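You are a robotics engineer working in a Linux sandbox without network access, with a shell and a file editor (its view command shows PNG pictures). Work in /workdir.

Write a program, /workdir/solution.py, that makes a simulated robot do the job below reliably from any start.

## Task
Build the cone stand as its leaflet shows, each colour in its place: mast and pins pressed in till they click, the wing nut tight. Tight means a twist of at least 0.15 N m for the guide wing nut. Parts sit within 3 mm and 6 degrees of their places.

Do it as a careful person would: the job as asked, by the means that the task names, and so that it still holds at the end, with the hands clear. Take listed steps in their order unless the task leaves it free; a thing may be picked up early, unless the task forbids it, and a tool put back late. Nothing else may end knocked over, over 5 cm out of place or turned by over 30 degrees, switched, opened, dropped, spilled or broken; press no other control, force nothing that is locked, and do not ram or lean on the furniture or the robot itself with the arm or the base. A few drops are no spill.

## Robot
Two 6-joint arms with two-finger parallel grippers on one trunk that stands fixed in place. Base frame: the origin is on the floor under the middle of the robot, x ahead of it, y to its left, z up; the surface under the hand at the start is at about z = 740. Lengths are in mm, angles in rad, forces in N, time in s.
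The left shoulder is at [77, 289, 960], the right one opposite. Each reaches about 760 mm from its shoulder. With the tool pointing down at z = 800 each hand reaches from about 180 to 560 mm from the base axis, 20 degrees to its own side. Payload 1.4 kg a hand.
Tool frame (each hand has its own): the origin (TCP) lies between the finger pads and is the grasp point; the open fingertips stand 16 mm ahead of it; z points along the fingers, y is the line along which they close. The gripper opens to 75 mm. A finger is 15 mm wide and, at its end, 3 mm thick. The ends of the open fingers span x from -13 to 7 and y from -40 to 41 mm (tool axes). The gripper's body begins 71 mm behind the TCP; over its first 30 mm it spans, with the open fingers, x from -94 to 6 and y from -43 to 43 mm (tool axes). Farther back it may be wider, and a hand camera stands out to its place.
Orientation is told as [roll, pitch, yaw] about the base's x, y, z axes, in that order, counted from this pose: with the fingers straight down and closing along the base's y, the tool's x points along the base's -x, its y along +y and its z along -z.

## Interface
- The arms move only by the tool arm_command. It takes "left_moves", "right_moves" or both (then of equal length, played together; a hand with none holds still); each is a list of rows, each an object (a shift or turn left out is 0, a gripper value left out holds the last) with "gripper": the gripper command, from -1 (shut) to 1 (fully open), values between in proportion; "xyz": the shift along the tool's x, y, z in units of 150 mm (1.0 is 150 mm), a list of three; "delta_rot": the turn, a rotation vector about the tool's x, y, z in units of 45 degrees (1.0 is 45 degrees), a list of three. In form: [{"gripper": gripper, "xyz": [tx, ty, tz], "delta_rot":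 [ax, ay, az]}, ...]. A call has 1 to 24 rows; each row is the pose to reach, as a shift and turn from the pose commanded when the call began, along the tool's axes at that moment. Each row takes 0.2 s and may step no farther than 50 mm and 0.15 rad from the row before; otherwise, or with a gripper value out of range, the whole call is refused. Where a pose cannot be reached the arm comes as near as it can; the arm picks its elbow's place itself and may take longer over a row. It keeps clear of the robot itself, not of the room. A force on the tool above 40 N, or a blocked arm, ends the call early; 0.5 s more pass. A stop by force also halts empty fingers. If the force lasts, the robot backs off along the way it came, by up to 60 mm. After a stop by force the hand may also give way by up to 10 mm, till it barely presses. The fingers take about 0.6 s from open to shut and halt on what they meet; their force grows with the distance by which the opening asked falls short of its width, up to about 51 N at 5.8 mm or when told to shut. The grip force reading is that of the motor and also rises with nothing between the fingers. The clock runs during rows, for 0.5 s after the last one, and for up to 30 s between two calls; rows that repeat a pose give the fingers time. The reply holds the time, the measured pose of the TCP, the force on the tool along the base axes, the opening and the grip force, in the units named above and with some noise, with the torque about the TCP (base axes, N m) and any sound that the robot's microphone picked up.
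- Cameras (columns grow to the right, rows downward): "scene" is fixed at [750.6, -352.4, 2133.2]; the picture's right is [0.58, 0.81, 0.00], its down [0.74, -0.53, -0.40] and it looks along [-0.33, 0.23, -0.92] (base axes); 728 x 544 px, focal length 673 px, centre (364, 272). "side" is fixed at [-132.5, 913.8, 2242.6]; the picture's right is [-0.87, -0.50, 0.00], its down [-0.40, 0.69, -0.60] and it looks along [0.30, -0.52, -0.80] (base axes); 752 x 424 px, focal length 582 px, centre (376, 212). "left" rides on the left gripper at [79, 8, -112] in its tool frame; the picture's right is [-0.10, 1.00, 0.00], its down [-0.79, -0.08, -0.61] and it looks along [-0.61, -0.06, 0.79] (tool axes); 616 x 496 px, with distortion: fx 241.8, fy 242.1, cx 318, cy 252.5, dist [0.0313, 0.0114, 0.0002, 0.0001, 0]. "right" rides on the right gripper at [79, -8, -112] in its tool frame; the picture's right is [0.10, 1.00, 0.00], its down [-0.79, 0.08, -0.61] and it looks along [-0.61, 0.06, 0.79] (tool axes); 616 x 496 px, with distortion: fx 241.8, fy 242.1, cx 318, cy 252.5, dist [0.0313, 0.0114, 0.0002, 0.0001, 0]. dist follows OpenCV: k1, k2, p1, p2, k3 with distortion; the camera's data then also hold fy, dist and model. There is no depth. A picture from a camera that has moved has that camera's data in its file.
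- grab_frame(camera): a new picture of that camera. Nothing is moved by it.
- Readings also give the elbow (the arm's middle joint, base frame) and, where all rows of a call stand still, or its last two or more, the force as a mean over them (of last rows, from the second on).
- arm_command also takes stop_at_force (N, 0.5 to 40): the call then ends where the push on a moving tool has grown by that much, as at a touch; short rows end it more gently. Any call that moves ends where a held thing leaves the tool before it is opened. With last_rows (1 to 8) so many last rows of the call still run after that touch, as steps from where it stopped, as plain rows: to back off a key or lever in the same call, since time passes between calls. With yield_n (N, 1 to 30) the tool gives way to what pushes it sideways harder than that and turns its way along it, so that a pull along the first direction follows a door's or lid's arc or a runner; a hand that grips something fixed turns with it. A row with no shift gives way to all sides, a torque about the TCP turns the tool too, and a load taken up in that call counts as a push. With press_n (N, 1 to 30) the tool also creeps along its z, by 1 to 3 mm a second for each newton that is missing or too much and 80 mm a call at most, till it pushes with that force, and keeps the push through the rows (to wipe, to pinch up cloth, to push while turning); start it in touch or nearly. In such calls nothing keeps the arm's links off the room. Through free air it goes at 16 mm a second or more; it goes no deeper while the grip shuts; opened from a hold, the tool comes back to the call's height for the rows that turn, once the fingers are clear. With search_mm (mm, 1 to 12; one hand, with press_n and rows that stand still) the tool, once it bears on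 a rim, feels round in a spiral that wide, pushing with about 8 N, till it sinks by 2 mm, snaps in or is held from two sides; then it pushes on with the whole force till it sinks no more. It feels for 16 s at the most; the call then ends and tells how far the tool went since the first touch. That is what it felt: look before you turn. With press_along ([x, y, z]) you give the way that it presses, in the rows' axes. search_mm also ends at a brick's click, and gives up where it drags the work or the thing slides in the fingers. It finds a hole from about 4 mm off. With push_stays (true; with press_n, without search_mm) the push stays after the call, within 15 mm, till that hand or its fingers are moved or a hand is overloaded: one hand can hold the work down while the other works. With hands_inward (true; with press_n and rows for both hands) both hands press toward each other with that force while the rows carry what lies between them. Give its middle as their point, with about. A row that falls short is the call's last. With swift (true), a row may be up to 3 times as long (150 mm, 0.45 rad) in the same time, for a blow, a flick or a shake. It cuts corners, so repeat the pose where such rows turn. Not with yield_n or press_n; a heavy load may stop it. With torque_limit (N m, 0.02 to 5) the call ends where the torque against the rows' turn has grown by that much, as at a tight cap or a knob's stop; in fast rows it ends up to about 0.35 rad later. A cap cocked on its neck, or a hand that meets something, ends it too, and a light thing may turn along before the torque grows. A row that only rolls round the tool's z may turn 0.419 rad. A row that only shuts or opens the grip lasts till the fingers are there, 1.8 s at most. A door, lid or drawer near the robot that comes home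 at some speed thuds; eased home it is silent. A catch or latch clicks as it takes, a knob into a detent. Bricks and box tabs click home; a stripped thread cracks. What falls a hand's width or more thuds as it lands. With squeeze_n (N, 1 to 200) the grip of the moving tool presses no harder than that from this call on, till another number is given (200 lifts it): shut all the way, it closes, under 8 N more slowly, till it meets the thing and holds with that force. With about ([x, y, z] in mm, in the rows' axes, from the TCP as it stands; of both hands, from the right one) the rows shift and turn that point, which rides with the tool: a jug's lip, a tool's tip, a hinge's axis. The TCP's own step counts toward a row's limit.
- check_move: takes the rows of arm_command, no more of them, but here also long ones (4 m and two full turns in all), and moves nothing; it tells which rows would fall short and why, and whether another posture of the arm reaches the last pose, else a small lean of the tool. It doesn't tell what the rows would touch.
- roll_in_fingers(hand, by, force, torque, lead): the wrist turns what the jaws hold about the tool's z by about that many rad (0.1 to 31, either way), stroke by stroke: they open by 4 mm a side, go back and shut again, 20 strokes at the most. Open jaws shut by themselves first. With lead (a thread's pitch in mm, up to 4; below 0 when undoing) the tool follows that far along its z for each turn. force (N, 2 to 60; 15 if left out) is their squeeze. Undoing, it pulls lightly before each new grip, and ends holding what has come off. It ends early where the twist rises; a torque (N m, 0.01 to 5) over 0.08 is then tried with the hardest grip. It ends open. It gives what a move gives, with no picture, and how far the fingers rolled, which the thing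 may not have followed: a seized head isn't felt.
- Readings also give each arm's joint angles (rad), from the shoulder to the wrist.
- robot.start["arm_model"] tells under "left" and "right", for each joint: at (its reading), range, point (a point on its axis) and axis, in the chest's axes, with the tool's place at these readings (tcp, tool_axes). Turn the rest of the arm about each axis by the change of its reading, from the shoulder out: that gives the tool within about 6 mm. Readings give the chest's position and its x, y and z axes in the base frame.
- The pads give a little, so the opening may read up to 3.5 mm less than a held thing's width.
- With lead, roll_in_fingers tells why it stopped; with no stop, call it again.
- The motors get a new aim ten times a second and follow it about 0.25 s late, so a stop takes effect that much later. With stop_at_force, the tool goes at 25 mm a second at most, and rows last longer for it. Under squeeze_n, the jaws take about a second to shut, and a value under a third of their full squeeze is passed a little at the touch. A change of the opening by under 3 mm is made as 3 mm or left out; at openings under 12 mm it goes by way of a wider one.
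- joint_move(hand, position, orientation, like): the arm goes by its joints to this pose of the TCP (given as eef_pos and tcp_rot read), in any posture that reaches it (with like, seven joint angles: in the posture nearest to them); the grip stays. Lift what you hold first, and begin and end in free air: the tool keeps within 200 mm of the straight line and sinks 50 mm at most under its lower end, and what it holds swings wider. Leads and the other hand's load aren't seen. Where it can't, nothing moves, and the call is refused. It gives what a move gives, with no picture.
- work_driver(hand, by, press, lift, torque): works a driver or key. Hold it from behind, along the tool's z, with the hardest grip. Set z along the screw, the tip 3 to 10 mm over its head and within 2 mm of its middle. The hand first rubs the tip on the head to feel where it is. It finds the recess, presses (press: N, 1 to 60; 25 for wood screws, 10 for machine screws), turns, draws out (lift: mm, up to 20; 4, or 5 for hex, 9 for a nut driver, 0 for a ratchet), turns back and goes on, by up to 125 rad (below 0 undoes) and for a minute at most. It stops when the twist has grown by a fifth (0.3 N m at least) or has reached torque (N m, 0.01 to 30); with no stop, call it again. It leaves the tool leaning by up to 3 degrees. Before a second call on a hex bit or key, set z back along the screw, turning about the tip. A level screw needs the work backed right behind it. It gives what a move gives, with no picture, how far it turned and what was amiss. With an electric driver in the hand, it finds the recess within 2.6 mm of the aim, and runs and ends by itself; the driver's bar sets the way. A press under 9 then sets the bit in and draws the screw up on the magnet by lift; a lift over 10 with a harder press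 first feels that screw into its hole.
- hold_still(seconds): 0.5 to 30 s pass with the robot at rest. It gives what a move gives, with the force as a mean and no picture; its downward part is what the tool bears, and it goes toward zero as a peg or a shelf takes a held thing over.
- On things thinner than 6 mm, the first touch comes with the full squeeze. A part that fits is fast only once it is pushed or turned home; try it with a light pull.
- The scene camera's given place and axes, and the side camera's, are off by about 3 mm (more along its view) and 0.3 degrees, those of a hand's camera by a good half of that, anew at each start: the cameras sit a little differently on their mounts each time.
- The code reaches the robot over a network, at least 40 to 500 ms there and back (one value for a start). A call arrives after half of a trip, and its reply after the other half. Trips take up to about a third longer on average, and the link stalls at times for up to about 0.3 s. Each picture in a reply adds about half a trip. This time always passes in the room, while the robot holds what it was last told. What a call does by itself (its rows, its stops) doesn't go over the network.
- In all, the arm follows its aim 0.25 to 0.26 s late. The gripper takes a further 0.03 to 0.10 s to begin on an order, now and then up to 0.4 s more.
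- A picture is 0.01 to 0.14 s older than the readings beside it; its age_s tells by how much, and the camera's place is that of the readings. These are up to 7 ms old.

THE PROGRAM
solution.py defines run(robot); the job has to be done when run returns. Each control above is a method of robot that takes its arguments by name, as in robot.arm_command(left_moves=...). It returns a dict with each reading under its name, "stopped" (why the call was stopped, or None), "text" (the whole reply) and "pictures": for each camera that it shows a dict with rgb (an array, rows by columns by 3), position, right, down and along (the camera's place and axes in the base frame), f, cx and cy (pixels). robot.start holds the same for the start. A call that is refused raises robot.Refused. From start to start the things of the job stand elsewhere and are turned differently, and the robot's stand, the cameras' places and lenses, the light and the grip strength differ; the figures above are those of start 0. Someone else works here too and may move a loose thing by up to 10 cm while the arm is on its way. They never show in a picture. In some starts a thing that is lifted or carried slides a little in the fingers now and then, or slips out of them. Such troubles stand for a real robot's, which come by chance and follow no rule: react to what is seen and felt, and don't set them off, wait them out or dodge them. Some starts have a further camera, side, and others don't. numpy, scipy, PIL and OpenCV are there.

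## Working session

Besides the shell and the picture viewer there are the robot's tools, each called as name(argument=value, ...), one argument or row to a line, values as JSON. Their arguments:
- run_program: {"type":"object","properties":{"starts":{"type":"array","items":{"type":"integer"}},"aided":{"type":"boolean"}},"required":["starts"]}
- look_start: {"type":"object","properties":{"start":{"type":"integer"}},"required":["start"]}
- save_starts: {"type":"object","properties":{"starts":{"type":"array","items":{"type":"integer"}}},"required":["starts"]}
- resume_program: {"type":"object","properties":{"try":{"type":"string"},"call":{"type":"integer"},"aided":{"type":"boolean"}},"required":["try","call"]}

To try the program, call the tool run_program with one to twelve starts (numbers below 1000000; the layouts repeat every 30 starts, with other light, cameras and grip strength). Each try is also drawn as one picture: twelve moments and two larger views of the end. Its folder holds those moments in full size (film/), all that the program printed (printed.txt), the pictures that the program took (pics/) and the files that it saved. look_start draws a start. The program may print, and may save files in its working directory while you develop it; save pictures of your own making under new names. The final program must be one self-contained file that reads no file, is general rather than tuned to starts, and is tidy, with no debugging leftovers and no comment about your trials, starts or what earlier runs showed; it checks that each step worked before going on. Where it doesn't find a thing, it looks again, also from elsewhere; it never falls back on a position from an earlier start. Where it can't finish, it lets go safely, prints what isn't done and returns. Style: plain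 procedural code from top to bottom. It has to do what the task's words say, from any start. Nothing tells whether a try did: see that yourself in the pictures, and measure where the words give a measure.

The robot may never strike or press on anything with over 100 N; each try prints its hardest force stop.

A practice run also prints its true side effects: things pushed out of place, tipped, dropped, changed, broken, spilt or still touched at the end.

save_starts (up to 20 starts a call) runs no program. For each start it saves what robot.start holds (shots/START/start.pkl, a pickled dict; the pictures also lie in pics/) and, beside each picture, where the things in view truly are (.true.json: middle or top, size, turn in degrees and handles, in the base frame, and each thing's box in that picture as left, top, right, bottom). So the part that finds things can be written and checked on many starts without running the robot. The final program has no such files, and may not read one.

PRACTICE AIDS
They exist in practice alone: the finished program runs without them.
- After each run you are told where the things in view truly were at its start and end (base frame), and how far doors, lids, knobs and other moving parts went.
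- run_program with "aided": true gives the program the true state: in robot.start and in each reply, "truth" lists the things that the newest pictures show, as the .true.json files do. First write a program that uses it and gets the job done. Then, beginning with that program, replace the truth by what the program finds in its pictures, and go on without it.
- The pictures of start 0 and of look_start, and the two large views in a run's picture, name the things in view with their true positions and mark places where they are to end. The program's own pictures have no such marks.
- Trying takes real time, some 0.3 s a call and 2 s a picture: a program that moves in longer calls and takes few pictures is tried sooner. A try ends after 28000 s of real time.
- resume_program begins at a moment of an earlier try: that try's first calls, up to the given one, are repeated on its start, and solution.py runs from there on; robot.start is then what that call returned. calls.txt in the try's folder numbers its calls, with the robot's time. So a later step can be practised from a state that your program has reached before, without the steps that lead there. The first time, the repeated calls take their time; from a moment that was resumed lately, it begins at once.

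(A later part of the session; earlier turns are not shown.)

run_program(
  starts=[170,171,173,174,176,178,160,161,175,179,198,182],
)

```text
start 170: the program ran to its end; ended at 2355 s after 1237 calls; force stops 0; side effects: none; picture: runs/051_start170/film.png
truly, at the start (base frame, mm): stand base middle [537.0, -45.0, 762.0], turned -90.0 degrees; cone dish middle [328.0, 198.0, 748.0], turned -12.0 degrees; felt pad middle [415.0, -263.0, 760.0], turned 180.0 degrees; cone holder middle [694.0, -327.0, 765.0], turned -76.0 degrees; topstitch cone middle [455.0, 322.0, 798.0], turned -49.0 degrees; cone dish middle [452.0, 165.0, 748.0], turned 173.0 degrees; felt pad middle [415.0, -335.0, 760.0], turned 180.0 degrees; cone holder middle [408.0, -193.0, 765.0], turned -93.0 degrees; topstitch cone middle [564.0, 322.0, 798.0], turned 93.0 degrees; cone dish middle [564.0, 225.0, 748.0], turned -86.0 degrees; felt pad middle [415.0, -407.0, 760.0], turned 180.0 degrees; cone holder middle [536.0, -459.0, 769.0], turned -8.0 degrees; topstitch cone middle [327.0, 316.0, 798.0], turned -113.0 degrees; mast collar middle [345.0, -464.0, 747.0], turned -66.0 degrees; thread guide middle [385.0, -37.0, 758.0], turned -86.0 degrees; brass washer middle [335.0, -335.0, 758.0], turned 180.0 degrees
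truly, at the end (base frame, mm): stand base middle [537.0, -45.0, 762.0], turned -90.0 degrees; cone dish middle [507.0, -45.0, 776.0], turned -36.0 degrees; felt pad middle [509.0, -139.0, 774.0], turned -151.0 degrees; cone holder middle [506.0, -45.0, 809.0], turned -42.0 degrees; topstitch cone middle [506.0, 50.0, 835.0], turned -76.0 degrees; cone dish middle [507.0, 50.0, 776.0], turned 159.0 degrees; felt pad middle [507.0, 51.0, 774.0], turned -134.0 degrees; cone holder middle [507.0, 50.0, 809.0], turned -70.0 degrees; topstitch cone middle [506.0, -45.0, 834.0], turned 97.0 degrees; cone dish middle [508.0, -140.0, 776.0], turned -130.0 degrees; felt pad middle [507.0, -45.0, 774.0], turned -135.0 degrees; cone holder middle [507.0, -140.0, 809.0], turned 85.0 degrees; topstitch cone middle [507.0, -139.0, 834.0], turned -159.0 degrees; mast collar middle [582.0, -45.0, 792.0], turned 0.0 degrees; thread guide middle [546.0, -45.0, 970.0], turned -90.0 degrees; brass washer middle [582.0, -45.0, 981.0], turned -135.0 degrees
mast: the mast does not go into its place
blue: the blue cone stands off the middle
nut: the nut has left the fingers
nut: the nut was missed by the fingers
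nut: no hand gets to the nut
nut: no hand gets to the nut
nut: no hand gets to the nut
nut: no hand gets to the nut
nut: no hand gets to the nut
nut: no hand gets to the nut
Not done: the nut is not in its place, and the steps after it are left out.

start 171: the program ran to its end; ended at 3091 s after 1452 calls; force stops 0; side effects: none; picture: runs/051_start171/film.png
truly, at the start (base frame, mm): stand base middle [537.0, 124.0, 762.0], turned -90.0 degrees; cone dish middle [344.0, 349.0, 748.0], turned -10.0 degrees; felt pad middle [410.0, -105.0, 760.0], turned -180.0 degrees; cone holder middle [681.0, -146.0, 765.0], turned 9.0 degrees; topstitch cone middle [400.0, 474.0, 798.0], turned 40.0 degrees; cone dish middle [453.0, 330.0, 748.0], turned 180.0 degrees; felt pad middle [411.0, -177.0, 760.0], turned -180.0 degrees; cone holder middle [492.0, -149.0, 773.0], turned -153.0 degrees; topstitch cone middle [600.0, 454.0, 798.0], turned -163.0 degrees; cone dish middle [585.0, 330.0, 748.0], turned 178.0 degrees; felt pad middle [412.0, -249.0, 760.0], turned -180.0 degrees; cone holder middle [526.0, -265.0, 773.0], turned -81.0 degrees; topstitch cone middle [297.0, 467.0, 798.0], turned 149.0 degrees; mast collar middle [296.0, -272.0, 755.0], turned 86.0 degrees; thread guide middle [382.0, 80.0, 758.0], turned -96.0 degrees; brass washer middle [331.0, -178.0, 758.0], turned -180.0 degrees
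truly, at the end (base frame, mm): stand base middle [537.0, 124.0, 762.0], turned -90.0 degrees; cone dish middle [507.0, 219.0, 776.0], turned -68.0 degrees; felt pad middle [506.0, 30.0, 774.0], turned 174.0 degrees; cone holder middle [507.0, 29.0, 809.0], turned 32.0 degrees; topstitch cone middle [504.0, 220.0, 834.0], turned 0.0 degrees; cone dish middle [507.0, 29.0, 776.0], turned 138.0 degrees; felt pad middle [507.0, 125.0, 774.0], turned -135.0 degrees; cone holder middle [506.0, 219.0, 809.0], turned -121.0 degrees; topstitch cone middle [508.0, 124.0, 835.0], turned 98.0 degrees; cone dish middle [507.0, 124.0, 776.0], turned 163.0 degrees; felt pad middle [507.0, 220.0, 774.0], turned -76.0 degrees; cone holder middle [507.0, 124.0, 809.0], turned -27.0 degrees; topstitch cone middle [508.0, 28.0, 835.0], turned 58.0 degrees; mast collar middle [582.0, 124.0, 792.0], turned -179.0 degrees; thread guide middle [546.0, 124.0, 970.0], turned -90.0 degrees; brass washer middle [547.0, 128.0, 973.0], turned -113.0 degrees
pad: the pad has caught on its way down
pad: the pad has moved
gold: the gold cone stands off the middle
blue: the blue cone stands off the middle
guide: the guide has left the fingers
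washer: the washer has left the fingers
washer: the washer has not come to rest in its place
washer: no washer is to be seen
washer: no washer is to be seen
washer: no washer is to be seen
washer: no washer is to be seen
washer: no washer is to be seen
washer: no washer is to be seen
Not done: the washer is not in its place, and the steps after it are left out.

start 173: the program ran to its end; ended at 2752 s after 1420 calls; force stops 0; side effects: none; picture: runs/051_start173/film.png
truly, at the start (base frame, mm): stand base middle [537.0, 5.0, 762.0], turned -90.0 degrees; cone dish middle [324.0, 257.0, 748.0], turned -168.0 degrees; felt pad middle [407.0, -198.0, 760.0], turned -177.0 degrees; cone holder middle [693.0, -270.0, 765.0], turned -144.0 degrees; topstitch cone middle [430.0, 355.0, 798.0], turned -178.0 degrees; cone dish middle [493.0, 258.0, 748.0], turned -167.0 degrees; felt pad middle [410.0, -270.0, 760.0], turned -177.0 degrees; cone holder middle [365.0, -428.0, 765.0], turned -3.0 degrees; topstitch cone middle [514.0, 360.0, 798.0], turned -88.0 degrees; cone dish middle [697.0, 300.0, 748.0], turned 131.0 degrees; felt pad middle [413.0, -342.0, 760.0], turned -177.0 degrees; cone holder middle [672.0, -375.0, 765.0], turned -94.0 degrees; topstitch cone middle [315.0, 370.0, 798.0], turned 160.0 degrees; mast collar middle [317.0, -327.0, 755.0], turned 157.0 degrees; thread guide middle [381.0, 0.0, 758.0], turned -90.0 degrees; brass washer middle [330.0, -274.0, 758.0], turned -177.0 degrees
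truly, at the end (base frame, mm): stand base middle [537.0, 5.0, 762.0], turned -90.0 degrees; cone dish middle [507.0, 5.0, 776.0], turned 153.0 degrees; felt pad middle [507.0, 100.0, 774.0], turned -133.0 degrees; cone holder middle [507.0, -91.0, 809.0], turned -113.0 degrees; topstitch cone middle [506.0, 100.0, 834.0], turned 147.0 degrees; cone dish middle [507.0, 100.0, 776.0], turned 174.0 degrees; felt pad middle [508.0, 6.0, 774.0], turned -150.0 degrees; cone holder middle [507.0, 100.0, 809.0], turned 53.0 degrees; topstitch cone middle [506.0, 4.0, 834.0], turned -122.0 degrees; cone dish middle [507.0, -90.0, 776.0], turned 82.0 degrees; felt pad middle [505.0, -90.0, 774.0], turned -136.0 degrees; cone holder middle [508.0, 4.0, 809.0], turned -46.0 degrees; topstitch cone middle [507.0, -91.0, 834.0], turned 71.0 degrees; mast collar middle [582.0, 4.0, 792.0], turned 91.0 degrees; thread guide middle [546.0, 5.0, 973.0], turned -90.0 degrees; brass washer middle [582.0, 4.0, 980.0], turned 31.0 degrees
nut: the nut has left the fingers
nut: the nut has left the fingers
nut: no nut is to be seen
The cone stand is built.

start 174: the program ran to its end; ended at 2103 s after 1147 calls; force stops 0; side effects: none; picture: runs/051_start174/film.png
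truly, at the start (base frame, mm): stand base middle [494.0, -105.0, 762.0], turned -92.0 degrees; cone dish middle [303.0, 87.0, 748.0], turned -112.0 degrees; felt pad middle [365.0, -313.0, 760.0], turned 180.0 degrees; cone holder middle [480.0, -523.0, 765.0], turned 77.0 degrees; topstitch cone middle [333.0, 261.0, 798.0], turned 172.0 degrees; cone dish middle [438.0, 128.0, 748.0], turned 81.0 degrees; felt pad middle [365.0, -385.0, 760.0], turned 180.0 degrees; cone holder middle [651.0, -479.0, 765.0], turned -66.0 degrees; topstitch cone middle [474.0, 274.0, 798.0], turned 173.0 degrees; cone dish middle [583.0, 220.0, 748.0], turned -12.0 degrees; felt pad middle [365.0, -457.0, 760.0], turned 180.0 degrees; cone holder middle [472.0, -387.0, 773.0], turned 85.0 degrees; topstitch cone middle [249.0, 230.0, 798.0], turned 172.0 degrees; mast collar middle [599.0, -384.0, 747.0], turned -177.0 degrees; thread guide middle [334.0, -105.0, 763.0], turned 89.0 degrees; brass washer middle [285.0, -385.0, 758.0], turned 180.0 degrees
truly, at the end (base frame, mm): stand base middle [494.0, -105.0, 762.0], turned -92.0 degrees; cone dish middle [467.0, -9.0, 776.0], turned -123.0 degrees; felt pad middle [463.0, -199.0, 774.0], turned -103.0 degrees; cone holder middle [467.0, -10.0, 809.0], turned 152.0 degrees; topstitch cone middle [465.0, -9.0, 834.0], turned 148.0 degrees; cone dish middle [462.0, -200.0, 776.0], turned 39.0 degrees; felt pad middle [464.0, -104.0, 774.0], turned -106.0 degrees; cone holder middle [461.0, -200.0, 809.0], turned -45.0 degrees; topstitch cone middle [465.0, -106.0, 834.0], turned 102.0 degrees; cone dish middle [464.0, -104.0, 776.0], turned -61.0 degrees; felt pad middle [468.0, -9.0, 774.0], turned -136.0 degrees; cone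 holder middle [464.0, -105.0, 809.0], turned 118.0 degrees; topstitch cone middle [461.0, -200.0, 834.0], turned 99.0 degrees; mast collar middle [539.0, -106.0, 792.0], turned -91.0 degrees; thread guide middle [503.0, -105.0, 973.0], turned -93.0 degrees; brass washer middle [539.0, -107.0, 980.0], turned -127.0 degrees
dish: the dish is not where it was
pad: the pad has left the fingers
blue: the blue cone stands off the middle
The cone stand is built.

start 176: the program ran to its end; ended at 1834 s after 952 calls; force stops 0; side effects: none; picture: runs/051_start176/film.png
truly, at the start (base frame, mm): stand base middle [530.0, -59.0, 762.0], turned -88.0 degrees; cone dish middle [339.0, 171.0, 748.0], turned 178.0 degrees; felt pad middle [415.0, -263.0, 760.0], turned 180.0 degrees; cone holder middle [502.0, -263.0, 773.0], turned 180.0 degrees; topstitch cone middle [720.0, 298.0, 798.0], turned 93.0 degrees; cone dish middle [449.0, 191.0, 748.0], turned -88.0 degrees; felt pad middle [415.0, -335.0, 760.0], turned 180.0 degrees; cone holder middle [528.0, -367.0, 773.0], turned 143.0 degrees; topstitch cone middle [286.0, 268.0, 798.0], turned 3.0 degrees; cone dish middle [568.0, 218.0, 748.0], turned 160.0 degrees; felt pad middle [415.0, -407.0, 760.0], turned 180.0 degrees; cone holder middle [513.0, -466.0, 765.0], turned -166.0 degrees; topstitch cone middle [432.0, 321.0, 798.0], turned -54.0 degrees; mast collar middle [285.0, -377.0, 752.0], turned 160.0 degrees; thread guide middle [384.0, -46.0, 758.0], turned -89.0 degrees; brass washer middle [335.0, -335.0, 758.0], turned 180.0 degrees
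truly, at the end (base frame, mm): stand base middle [530.0, -59.0, 762.0], turned -88.0 degrees; cone dish middle [497.0, 35.0, 776.0], turned 175.0 degrees; felt pad middle [498.0, 36.0, 774.0], turned -148.0 degrees; cone holder middle [497.0, 35.0, 809.0], turned -133.0 degrees; topstitch cone middle [496.0, 36.0, 834.0], turned 60.0 degrees; cone dish middle [504.0, -154.0, 776.0], turned -120.0 degrees; felt pad middle [501.0, -60.0, 774.0], turned -148.0 degrees; cone holder middle [500.0, -59.0, 809.0], turned 174.0 degrees; topstitch cone middle [498.0, -60.0, 834.0], turned -26.0 degrees; cone dish middle [500.0, -60.0, 776.0], turned 118.0 degrees; felt pad middle [504.0, -153.0, 774.0], turned -148.0 degrees; cone holder middle [504.0, -155.0, 809.0], turned -134.0 degrees; topstitch cone middle [502.0, -154.0, 834.0], turned -100.0 degrees; mast collar middle [574.0, -56.0, 792.0], turned -88.0 degrees; thread guide middle [539.0, -58.0, 973.0], turned -88.0 degrees; brass washer middle [575.0, -58.0, 980.0], turned -139.0 degrees
The cone stand is built.

start 178: the program ran to its end; ended at 1714 s after 1009 calls; force stops 0; side effects: none; picture: runs/051_start178/film.png
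truly, at the start (base frame, mm): stand base middle [534.0, 1.0, 762.0], turned -92.0 degrees; cone dish middle [322.0, 205.0, 748.0], turned -170.0 degrees; felt pad middle [415.0, -213.0, 760.0], turned 180.0 degrees; cone holder middle [722.0, -363.0, 765.0], turned 117.0 degrees; topstitch cone middle [530.0, 364.0, 798.0], turned -172.0 degrees; cone dish middle [454.0, 220.0, 748.0], turned 163.0 degrees; felt pad middle [415.0, -285.0, 760.0], turned 180.0 degrees; cone holder middle [508.0, -363.0, 773.0], turned 92.0 degrees; topstitch cone middle [586.0, 200.0, 798.0], turned 8.0 degrees; cone dish middle [695.0, 358.0, 748.0], turned -166.0 degrees; felt pad middle [415.0, -357.0, 760.0], turned 180.0 degrees; cone holder middle [525.0, -447.0, 765.0], turned -87.0 degrees; topstitch cone middle [401.0, 346.0, 798.0], turned 122.0 degrees; mast collar middle [485.0, -256.0, 755.0], turned 4.0 degrees; thread guide middle [369.0, -38.0, 758.0], turned -94.0 degrees; brass washer middle [335.0, -285.0, 758.0], turned 180.0 degrees
truly, at the end (base frame, mm): stand base middle [534.0, 1.0, 762.0], turned -92.0 degrees; cone dish middle [504.0, 2.0, 776.0], turned 155.0 degrees; felt pad middle [508.0, 97.0, 774.0], turned -152.0 degrees; cone holder middle [501.0, -93.0, 809.0], turned 144.0 degrees; topstitch cone middle [509.0, 96.0, 834.0], turned 153.0 degrees; cone dish middle [507.0, 96.0, 776.0], turned 148.0 degrees; felt pad middle [505.0, 1.0, 774.0], turned -152.0 degrees; cone holder middle [504.0, 2.0, 809.0], turned 123.0 degrees; topstitch cone middle [503.0, 2.0, 834.0], turned -9.0 degrees; cone dish middle [502.0, -93.0, 776.0], turned 116.0 degrees; felt pad middle [502.0, -92.0, 774.0], turned -142.0 degrees; cone holder middle [507.0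, 97.0, 809.0], turned -29.0 degrees; topstitch cone middle [500.0, -93.0, 834.0], turned 92.0 degrees; mast collar middle [579.0, -1.0, 792.0], turned -1.0 degrees; thread guide middle [543.0, 0.0, 973.0], turned -92.0 degrees; brass washer middle [579.0, -2.0, 980.0], turned 168.0 degrees
The cone stand is built.

start 160: the program ran to its end; ended at 1916 s after 1096 calls; force stops 0; side effects: none; picture: runs/051_start160/film.png
truly, at the start (base frame, mm): stand base middle [531.0, -119.0, 762.0], turned -91.0 degrees; cone dish middle [335.0, 79.0, 748.0], turned -172.0 degrees; felt pad middle [415.0, -313.0, 760.0], turned 180.0 degrees; cone holder middle [678.0, -409.0, 765.0], turned 174.0 degrees; topstitch cone middle [388.0, 278.0, 798.0], turned -91.0 degrees; cone dish middle [450.0, 105.0, 748.0], turned 179.0 degrees; felt pad middle [415.0, -385.0, 760.0], turned 180.0 degrees; cone holder middle [310.0, -261.0, 769.0], turned 110.0 degrees; topstitch cone middle [765.0, 165.0, 798.0], turned -2.0 degrees; cone dish middle [555.0, 145.0, 748.0], turned -91.0 degrees; felt pad middle [415.0, -457.0, 760.0], turned 180.0 degrees; cone holder middle [488.0, -344.0, 773.0], turned -172.0 degrees; topstitch cone middle [331.0, 200.0, 798.0], turned 2.0 degrees; mast collar middle [399.0, -539.0, 747.0], turned 91.0 degrees; thread guide middle [383.0, -99.0, 758.0], turned -87.0 degrees; brass washer middle [335.0, -385.0, 758.0], turned 180.0 degrees
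truly, at the end (base frame, mm): stand base middle [531.0, -119.0, 762.0], turned -91.0 degrees; cone dish middle [500.0, -118.0, 776.0], turned 150.0 degrees; felt pad middle [501.0, -23.0, 774.0], turned -150.0 degrees; cone holder middle [499.0, -213.0, 809.0], turned -169.0 degrees; topstitch cone middle [503.0, -23.0, 834.0], turned -123.0 degrees; cone dish middle [500.0, -213.0, 776.0], turned 151.0 degrees; felt pad middle [499.0, -119.0, 774.0], turned -136.0 degrees; cone holder middle [501.0, -118.0, 809.0], turned 147.0 degrees; topstitch cone middle [501.0, -118.0, 834.0], turned 1.0 degrees; cone dish middle [501.0, -23.0, 776.0], turned -104.0 degrees; felt pad middle [499.0, -214.0, 774.0], turned -135.0 degrees; cone holder middle [502.0, -23.0, 809.0], turned -132.0 degrees; topstitch cone middle [499.0, -214.0, 834.0], turned -42.0 degrees; mast collar middle [575.0, -119.0, 792.0], turned 86.0 degrees; thread guide middle [540.0, -119.0, 973.0], turned -91.0 degrees; brass washer middle [576.0, -120.0, 980.0], turned -164.0 degrees
blue: the blue cone stands off the middle
The cone stand is built.

start 161: the program ran to its end; ended at 1644 s after 839 calls; force stops 0; side effects: none; picture: runs/051_start161/film.png
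truly, at the start (base frame, mm): stand base middle [426.0, 81.0, 762.0], turned -90.0 degrees; cone dish middle [235.0, 289.0, 748.0], turned 118.0 degrees; felt pad middle [315.0, -113.0, 760.0], turned 180.0 degrees; cone holder middle [239.0, -241.0, 773.0], turned -17.0 degrees; topstitch cone middle [352.0, 449.0, 798.0], turned -1.0 degrees; cone dish middle [353.0, 349.0, 748.0], turned -177.0 degrees; felt pad middle [315.0, -185.0, 760.0], turned 180.0 degrees; cone holder middle [593.0, -233.0, 765.0], turned 154.0 degrees; topstitch cone middle [497.0, 460.0, 798.0], turned 94.0 degrees; cone dish middle [470.0, 338.0, 748.0], turned -175.0 degrees; felt pad middle [315.0, -257.0, 760.0], turned 180.0 degrees; cone holder middle [561.0, -156.0, 765.0], turned 25.0 degrees; topstitch cone middle [222.0, 461.0, 798.0], turned -59.0 degrees; mast collar middle [211.0, -139.0, 755.0], turned -67.0 degrees; thread guide middle [289.0, 64.0, 758.0], turned -92.0 degrees; brass washer middle [235.0, -185.0, 758.0], turned 180.0 degrees
truly, at the end (base frame, mm): stand base middle [426.0, 81.0, 762.0], turned -90.0 degrees; cone dish middle [397.0, -13.0, 776.0], turned 71.0 degrees; felt pad middle [395.0, 80.0, 775.0], turned 87.0 degrees; cone holder middle [239.0, -241.0, 773.0], turned -17.0 degrees; topstitch cone middle [352.0, 449.0, 798.0], turned -1.0 degrees; cone dish middle [396.0, 176.0, 776.0], turned 153.0 degrees; felt pad middle [396.0, 176.0, 774.0], turned -134.0 degrees; cone holder middle [593.0, -233.0, 765.0], turned 154.0 degrees; topstitch cone middle [497.0, 460.0, 798.0], turned 94.0 degrees; cone dish middle [396.0, 80.0, 777.0], turned 124.0 degrees; felt pad middle [363.0, 70.0, 797.0], turned 101.0 degrees; cone holder middle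 [561.0, -156.0, 765.0], turned 25.0 degrees; topstitch cone middle [222.0, 461.0, 798.0], turned -59.0 degrees; mast collar middle [472.0, 82.0, 792.0], turned 92.0 degrees; thread guide middle [289.0, 64.0, 758.0], turned -92.0 degrees; brass washer middle [235.0, -185.0, 758.0], turned 180.0 degrees
pad: the pad has not come to rest in its place
pad: the pad has caught on its way down
pad: the pad has left the fingers
pad: the pad has not come to rest in its place
pad: no pad is to be seen
pad: no pad is to be seen
pad: no pad is to be seen
pad: no pad is to be seen
Not done: the pad is not in its place, and the steps after it are left out.

start 175: the program ran to its end; ended at 1812 s after 1021 calls; force stops 0; side effects: none; picture: runs/051_start175/film.png
truly, at the start (base frame, mm): stand base middle [431.0, 20.0, 762.0], turned -88.0 degrees; cone dish middle [217.0, 187.0, 748.0], turned -86.0 degrees; felt pad middle [315.0, -213.0, 760.0], turned 180.0 degrees; cone holder middle [404.0, -276.0, 773.0], turned 130.0 degrees; topstitch cone middle [233.0, 291.0, 798.0], turned 80.0 degrees; cone dish middle [358.0, 236.0, 748.0], turned -164.0 degrees; felt pad middle [315.0, -285.0, 760.0], turned 180.0 degrees; cone holder middle [396.0, -424.0, 765.0], turned 107.0 degrees; topstitch cone middle [580.0, 316.0, 798.0], turned 88.0 degrees; cone dish middle [471.0, 230.0, 748.0], turned 180.0 degrees; felt pad middle [315.0, -357.0, 760.0], turned 180.0 degrees; cone holder middle [619.0, -326.0, 765.0], turned 152.0 degrees; topstitch cone middle [409.0, 354.0, 798.0], turned 83.0 degrees; mast collar middle [217.0, -412.0, 747.0], turned -108.0 degrees; thread guide middle [283.0, 19.0, 756.0], turned 92.0 degrees; brass washer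 middle [235.0, -285.0, 758.0], turned 180.0 degrees
truly, at the end (base frame, mm): stand base middle [431.0, 20.0, 762.0], turned -88.0 degrees; cone dish middle [405.0, -76.0, 776.0], turned 159.0 degrees; felt pad middle [403.0, 18.0, 774.0], turned -162.0 degrees; cone holder middle [398.0, 115.0, 809.0], turned 179.0 degrees; topstitch cone middle [397.0, 116.0, 834.0], turned 84.0 degrees; cone dish middle [402.0, 19.0, 776.0], turned 160.0 degrees; felt pad middle [399.0, 114.0, 774.0], turned -121.0 degrees; cone holder middle [401.0, 19.0, 809.0], turned 179.0 degrees; topstitch cone middle [401.0, 18.0, 834.0], turned 78.0 degrees; cone dish middle [399.0, 114.0, 776.0], turned 155.0 degrees; felt pad middle [405.0, -75.0, 774.0], turned -83.0 degrees; cone holder middle [404.0, -75.0, 809.0], turned -158.0 degrees; topstitch cone middle [404.0, -75.0, 834.0], turned 35.0 degrees; mast collar middle [476.0, 22.0, 792.0], turned 1.0 degrees; thread guide middle [440.0, 20.0, 973.0], turned -88.0 degrees; brass washer middle [476.0, 21.0, 980.0], turned -96.0 degrees
collar: the collar is not where it was
The cone stand is built.

start 179: the program ran to its end; ended at 2467 s after 1344 calls; force stops 0; side effects: none; picture: runs/051_start179/film.png
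truly, at the start (base frame, mm): stand base middle [534.0, -116.0, 762.0], turned -92.0 degrees; cone dish middle [403.0, 107.0, 748.0], turned -77.0 degrees; felt pad middle [415.0, -313.0, 760.0], turned 180.0 degrees; cone holder middle [687.0, -399.0, 765.0], turned 99.0 degrees; topstitch cone middle [461.0, 221.0, 798.0], turned 180.0 degrees; cone dish middle [758.0, 233.0, 748.0], turned -99.0 degrees; felt pad middle [415.0, -385.0, 760.0], turned 180.0 degrees; cone holder middle [315.0, -325.0, 773.0], turned 126.0 degrees; topstitch cone middle [546.0, 236.0, 798.0], turned -169.0 degrees; cone dish middle [548.0, 108.0, 748.0], turned 15.0 degrees; felt pad middle [415.0, -457.0, 760.0], turned 180.0 degrees; cone holder middle [513.0, -409.0, 773.0], turned -12.0 degrees; topstitch cone middle [332.0, 261.0, 798.0], turned 112.0 degrees; mast collar middle [545.0, -513.0, 747.0], turned -47.0 degrees; thread guide middle [382.0, -77.0, 758.0], turned -82.0 degrees; brass washer middle [335.0, -385.0, 758.0], turned 180.0 degrees
truly, at the end (base frame, mm): stand base middle [534.0, -116.0, 762.0], turned -92.0 degrees; cone dish middle [507.0, -20.0, 776.0], turned -104.0 degrees; felt pad middle [501.0, -208.0, 774.0], turned -160.0 degrees; cone holder middle [501.0, -210.0, 809.0], turned 153.0 degrees; topstitch cone middle [507.0, -19.0, 834.0], turned 153.0 degrees; cone dish middle [501.0, -210.0, 776.0], turned -166.0 degrees; felt pad middle [506.0, -21.0, 774.0], turned -167.0 degrees; cone holder middle [503.0, -115.0, 809.0], turned 156.0 degrees; topstitch cone middle [503.0, -114.0, 834.0], turned 169.0 degrees; cone dish middle [504.0, -115.0, 776.0], turned -16.0 degrees; felt pad middle [503.0, -114.0, 774.0], turned -150.0 degrees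; cone holder middle [506.0, -20.0, 809.0], turned 22.0 degrees; topstitch cone middle [500.0, -211.0, 834.0], turned 96.0 degrees; mast collar middle [578.0, -117.0, 792.0], turned -1.0 degrees; thread guide middle [543.0, -116.0, 973.0], turned -92.0 degrees; brass washer middle [578.0, -118.0, 980.0], turned -121.0 degrees
dish: no free way for the left arm
gold: the gold cone stands off the middle
blue: the blue cone stands off the middle
washer: the right arm cannot reach
washer: the washer has not come to rest in its place
The cone stand is built.

start 198: the program ran to its end; ended at 2234 s after 1452 calls; force stops 0; side effects: none; picture: runs/051_start198/film.png
truly, at the start (base frame, mm): stand base middle [430.0, 58.0, 762.0], turned -87.0 degrees; cone dish middle [213.0, 267.0, 748.0], turned -88.0 degrees; felt pad middle [299.0, -161.0, 760.0], turned 178.0 degrees; cone holder middle [595.0, -342.0, 765.0], turned -24.0 degrees; topstitch cone middle [377.0, 390.0, 798.0], turned 1.0 degrees; cone dish middle [355.0, 295.0, 748.0], turned 175.0 degrees; felt pad middle [297.0, -233.0, 760.0], turned 178.0 degrees; cone holder middle [407.0, -362.0, 769.0], turned 151.0 degrees; topstitch cone middle [464.0, 392.0, 798.0], turned -180.0 degrees; cone dish middle [466.0, 287.0, 748.0], turned -178.0 degrees; felt pad middle [294.0, -305.0, 760.0], turned 178.0 degrees; cone holder middle [587.0, -253.0, 765.0], turned -110.0 degrees; topstitch cone middle [231.0, 371.0, 798.0], turned 86.0 degrees; mast collar middle [305.0, -85.0, 747.0], turned -162.0 degrees; thread guide middle [274.0, 62.0, 758.0], turned -89.0 degrees; brass washer middle [217.0, -230.0, 758.0], turned 178.0 degrees
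truly, at the end (base frame, mm): stand base middle [430.0, 58.0, 762.0], turned -87.0 degrees; cone dish middle [405.0, -38.0, 776.0], turned 103.0 degrees; felt pad middle [406.0, -38.0, 774.0], turned -145.0 degrees; cone holder middle [400.0, 57.0, 809.0], turned 25.0 degrees; topstitch cone middle [394.0, 152.0, 834.0], turned -45.0 degrees; cone dish middle [400.0, 56.0, 776.0], turned 148.0 degrees; felt pad middle [396.0, 150.0, 774.0], turned -148.0 degrees; cone holder middle [405.0, -38.0, 809.0], turned -69.0 degrees; topstitch cone middle [399.0, 58.0, 834.0], turned 139.0 degrees; cone dish middle [396.0, 151.0, 776.0], turned 155.0 degrees; felt pad middle [401.0, 56.0, 774.0], turned -164.0 degrees; cone holder middle [396.0, 152.0, 809.0], turned -65.0 degrees; topstitch cone middle [406.0, -38.0, 834.0], turned 40.0 degrees; mast collar middle [475.0, 60.0, 792.0], turned -87.0 degrees; thread guide middle [439.0, 59.0, 973.0], turned -88.0 degrees; brass washer middle [475.0, 60.0, 980.0], turned -68.0 degrees
dish: the dish does not go into its place
dish: the dish does not go into its place
dish: the dish has left the fingers
nut: the nut has left the fingers
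The cone stand is built.

start 182: the program ran to its end; ended at 1743 s after 1032 calls; force stops 0; side effects: none; picture: runs/051_start182/film.png
truly, at the start (base frame, mm): stand base middle [528.0, -34.0, 762.0], turned -87.0 degrees; cone dish middle [320.0, 174.0, 748.0], turned -103.0 degrees; felt pad middle [415.0, -263.0, 760.0], turned 180.0 degrees; cone holder middle [271.0, -319.0, 765.0], turned -61.0 degrees; topstitch cone middle [457.0, 334.0, 798.0], turned -179.0 degrees; cone dish middle [442.0, 200.0, 748.0], turned -178.0 degrees; felt pad middle [415.0, -335.0, 760.0], turned 180.0 degrees; cone holder middle [692.0, -429.0, 765.0], turned -110.0 degrees; topstitch cone middle [682.0, 193.0, 798.0], turned 68.0 degrees; cone dish middle [549.0, 246.0, 748.0], turned 90.0 degrees; felt pad middle [415.0, -407.0, 760.0], turned 180.0 degrees; cone holder middle [487.0, -251.0, 773.0], turned 163.0 degrees; topstitch cone middle [332.0, 312.0, 798.0], turned -168.0 degrees; mast collar middle [306.0, -181.0, 747.0], turned 66.0 degrees; thread guide middle [370.0, -33.0, 758.0], turned -94.0 degrees; brass washer middle [335.0, -335.0, 758.0], turned 180.0 degrees
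truly, at the end (base frame, mm): stand base middle [528.0, -34.0, 762.0], turned -87.0 degrees; cone dish middle [498.0, -35.0, 776.0], turned -124.0 degrees; felt pad middle [499.0, -34.0, 774.0], turned -132.0 degrees; cone holder middle [502.0, -130.0, 809.0], turned -95.0 degrees; topstitch cone middle [495.0, 60.0, 834.0], turned 111.0 degrees; cone dish middle [493.0, 59.0, 776.0], turned 173.0 degrees; felt pad middle [501.0, -131.0, 774.0], turned 158.0 degrees; cone holder middle [498.0, -35.0, 809.0], turned -73.0 degrees; topstitch cone middle [496.0, -36.0, 834.0], turned 42.0 degrees; cone dish middle [502.0, -131.0, 776.0], turned 52.0 degrees; felt pad middle [494.0, 60.0, 774.0], turned -132.0 degrees; cone holder middle [493.0, 59.0, 809.0], turned -167.0 degrees; topstitch cone middle [504.0, -130.0, 834.0], turned 151.0 degrees; mast collar middle [572.0, -32.0, 792.0], turned 4.0 degrees; thread guide middle [537.0, -34.0, 973.0], turned -87.0 degrees; brass washer middle [572.0, -33.0, 980.0], turned 172.0 degrees
nut: the nut has left the fingers
The cone stand is built.
```

```bash
cd /workdir; cp -r src old/src_051; for r in 170 171 161; do echo == $r; grep -n -E "STEP|TROUBLE" runs/051_start$r/log.txt | tail -n 16; done
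```

```text
== 170
1223:[673] STEP holder
1282:[704] STEP gold
1393:[766] STEP blue
1473:[811] TROUBLE the blue cone stands off the middle 
1541:[846] STEP white
1606:[879] STEP guide
1670:[914] STEP washer
1721:[941] STEP nut
1790:[981] TROUBLE the nut has left the fingers 
1988:[1114] TROUBLE the nut was missed by the fingers 
2041:[1149] TROUBLE no hand gets to the nut 
2063:[1163] TROUBLE no hand gets to the nut 
2093:[1182] TROUBLE no hand gets to the nut 
2118:[1199] TROUBLE no hand gets to the nut 
2147:[1217] TROUBLE no hand gets to the nut 
2176:[1235] TROUBLE no hand gets to the nut 
== 171
1110:[589] STEP gold
1171:[620] TROUBLE the gold cone stands off the middle 
1259:[664] STEP blue
1357:[717] TROUBLE the blue cone stands off the middle 
1440:[759] STEP white
1521:[802] STEP guide
1542:[814] TROUBLE the guide has left the fingers 
1607:[848] STEP washer
1675:[883] TROUBLE the washer has left the fingers 
1694:[891] TROUBLE the washer has not come to rest in its place 
1809:[1002] TROUBLE no washer is to be seen 
1902:[1092] TROUBLE no washer is to be seen 
1996:[1182] TROUBLE no washer is to be seen 
2088:[1270] TROUBLE no washer is to be seen 
2183:[1361] TROUBLE no washer is to be seen 
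2276:[1451] TROUBLE no washer is to be seen 
== 161
201:[114] STEP pin
259:[147] STEP pin
316:[179] STEP pin
370:[209] STEP dish
429:[239] STEP dish
488:[269] STEP dish
583:[320] STEP pad
637:[348] STEP pad
705:[383] TROUBLE the pad has not come to rest in its place 
799:[439] TROUBLE the pad has caught on its way down 
916:[497] TROUBLE the pad has left the fingers 
935:[505] TROUBLE the pad has not come to rest in its place 
1031:[596] TROUBLE no pad is to be seen 
1114:[676] TROUBLE no pad is to be seen 
1198:[757] TROUBLE no pad is to be seen 
1282:[838] TROUBLE no pad is to be seen 
```

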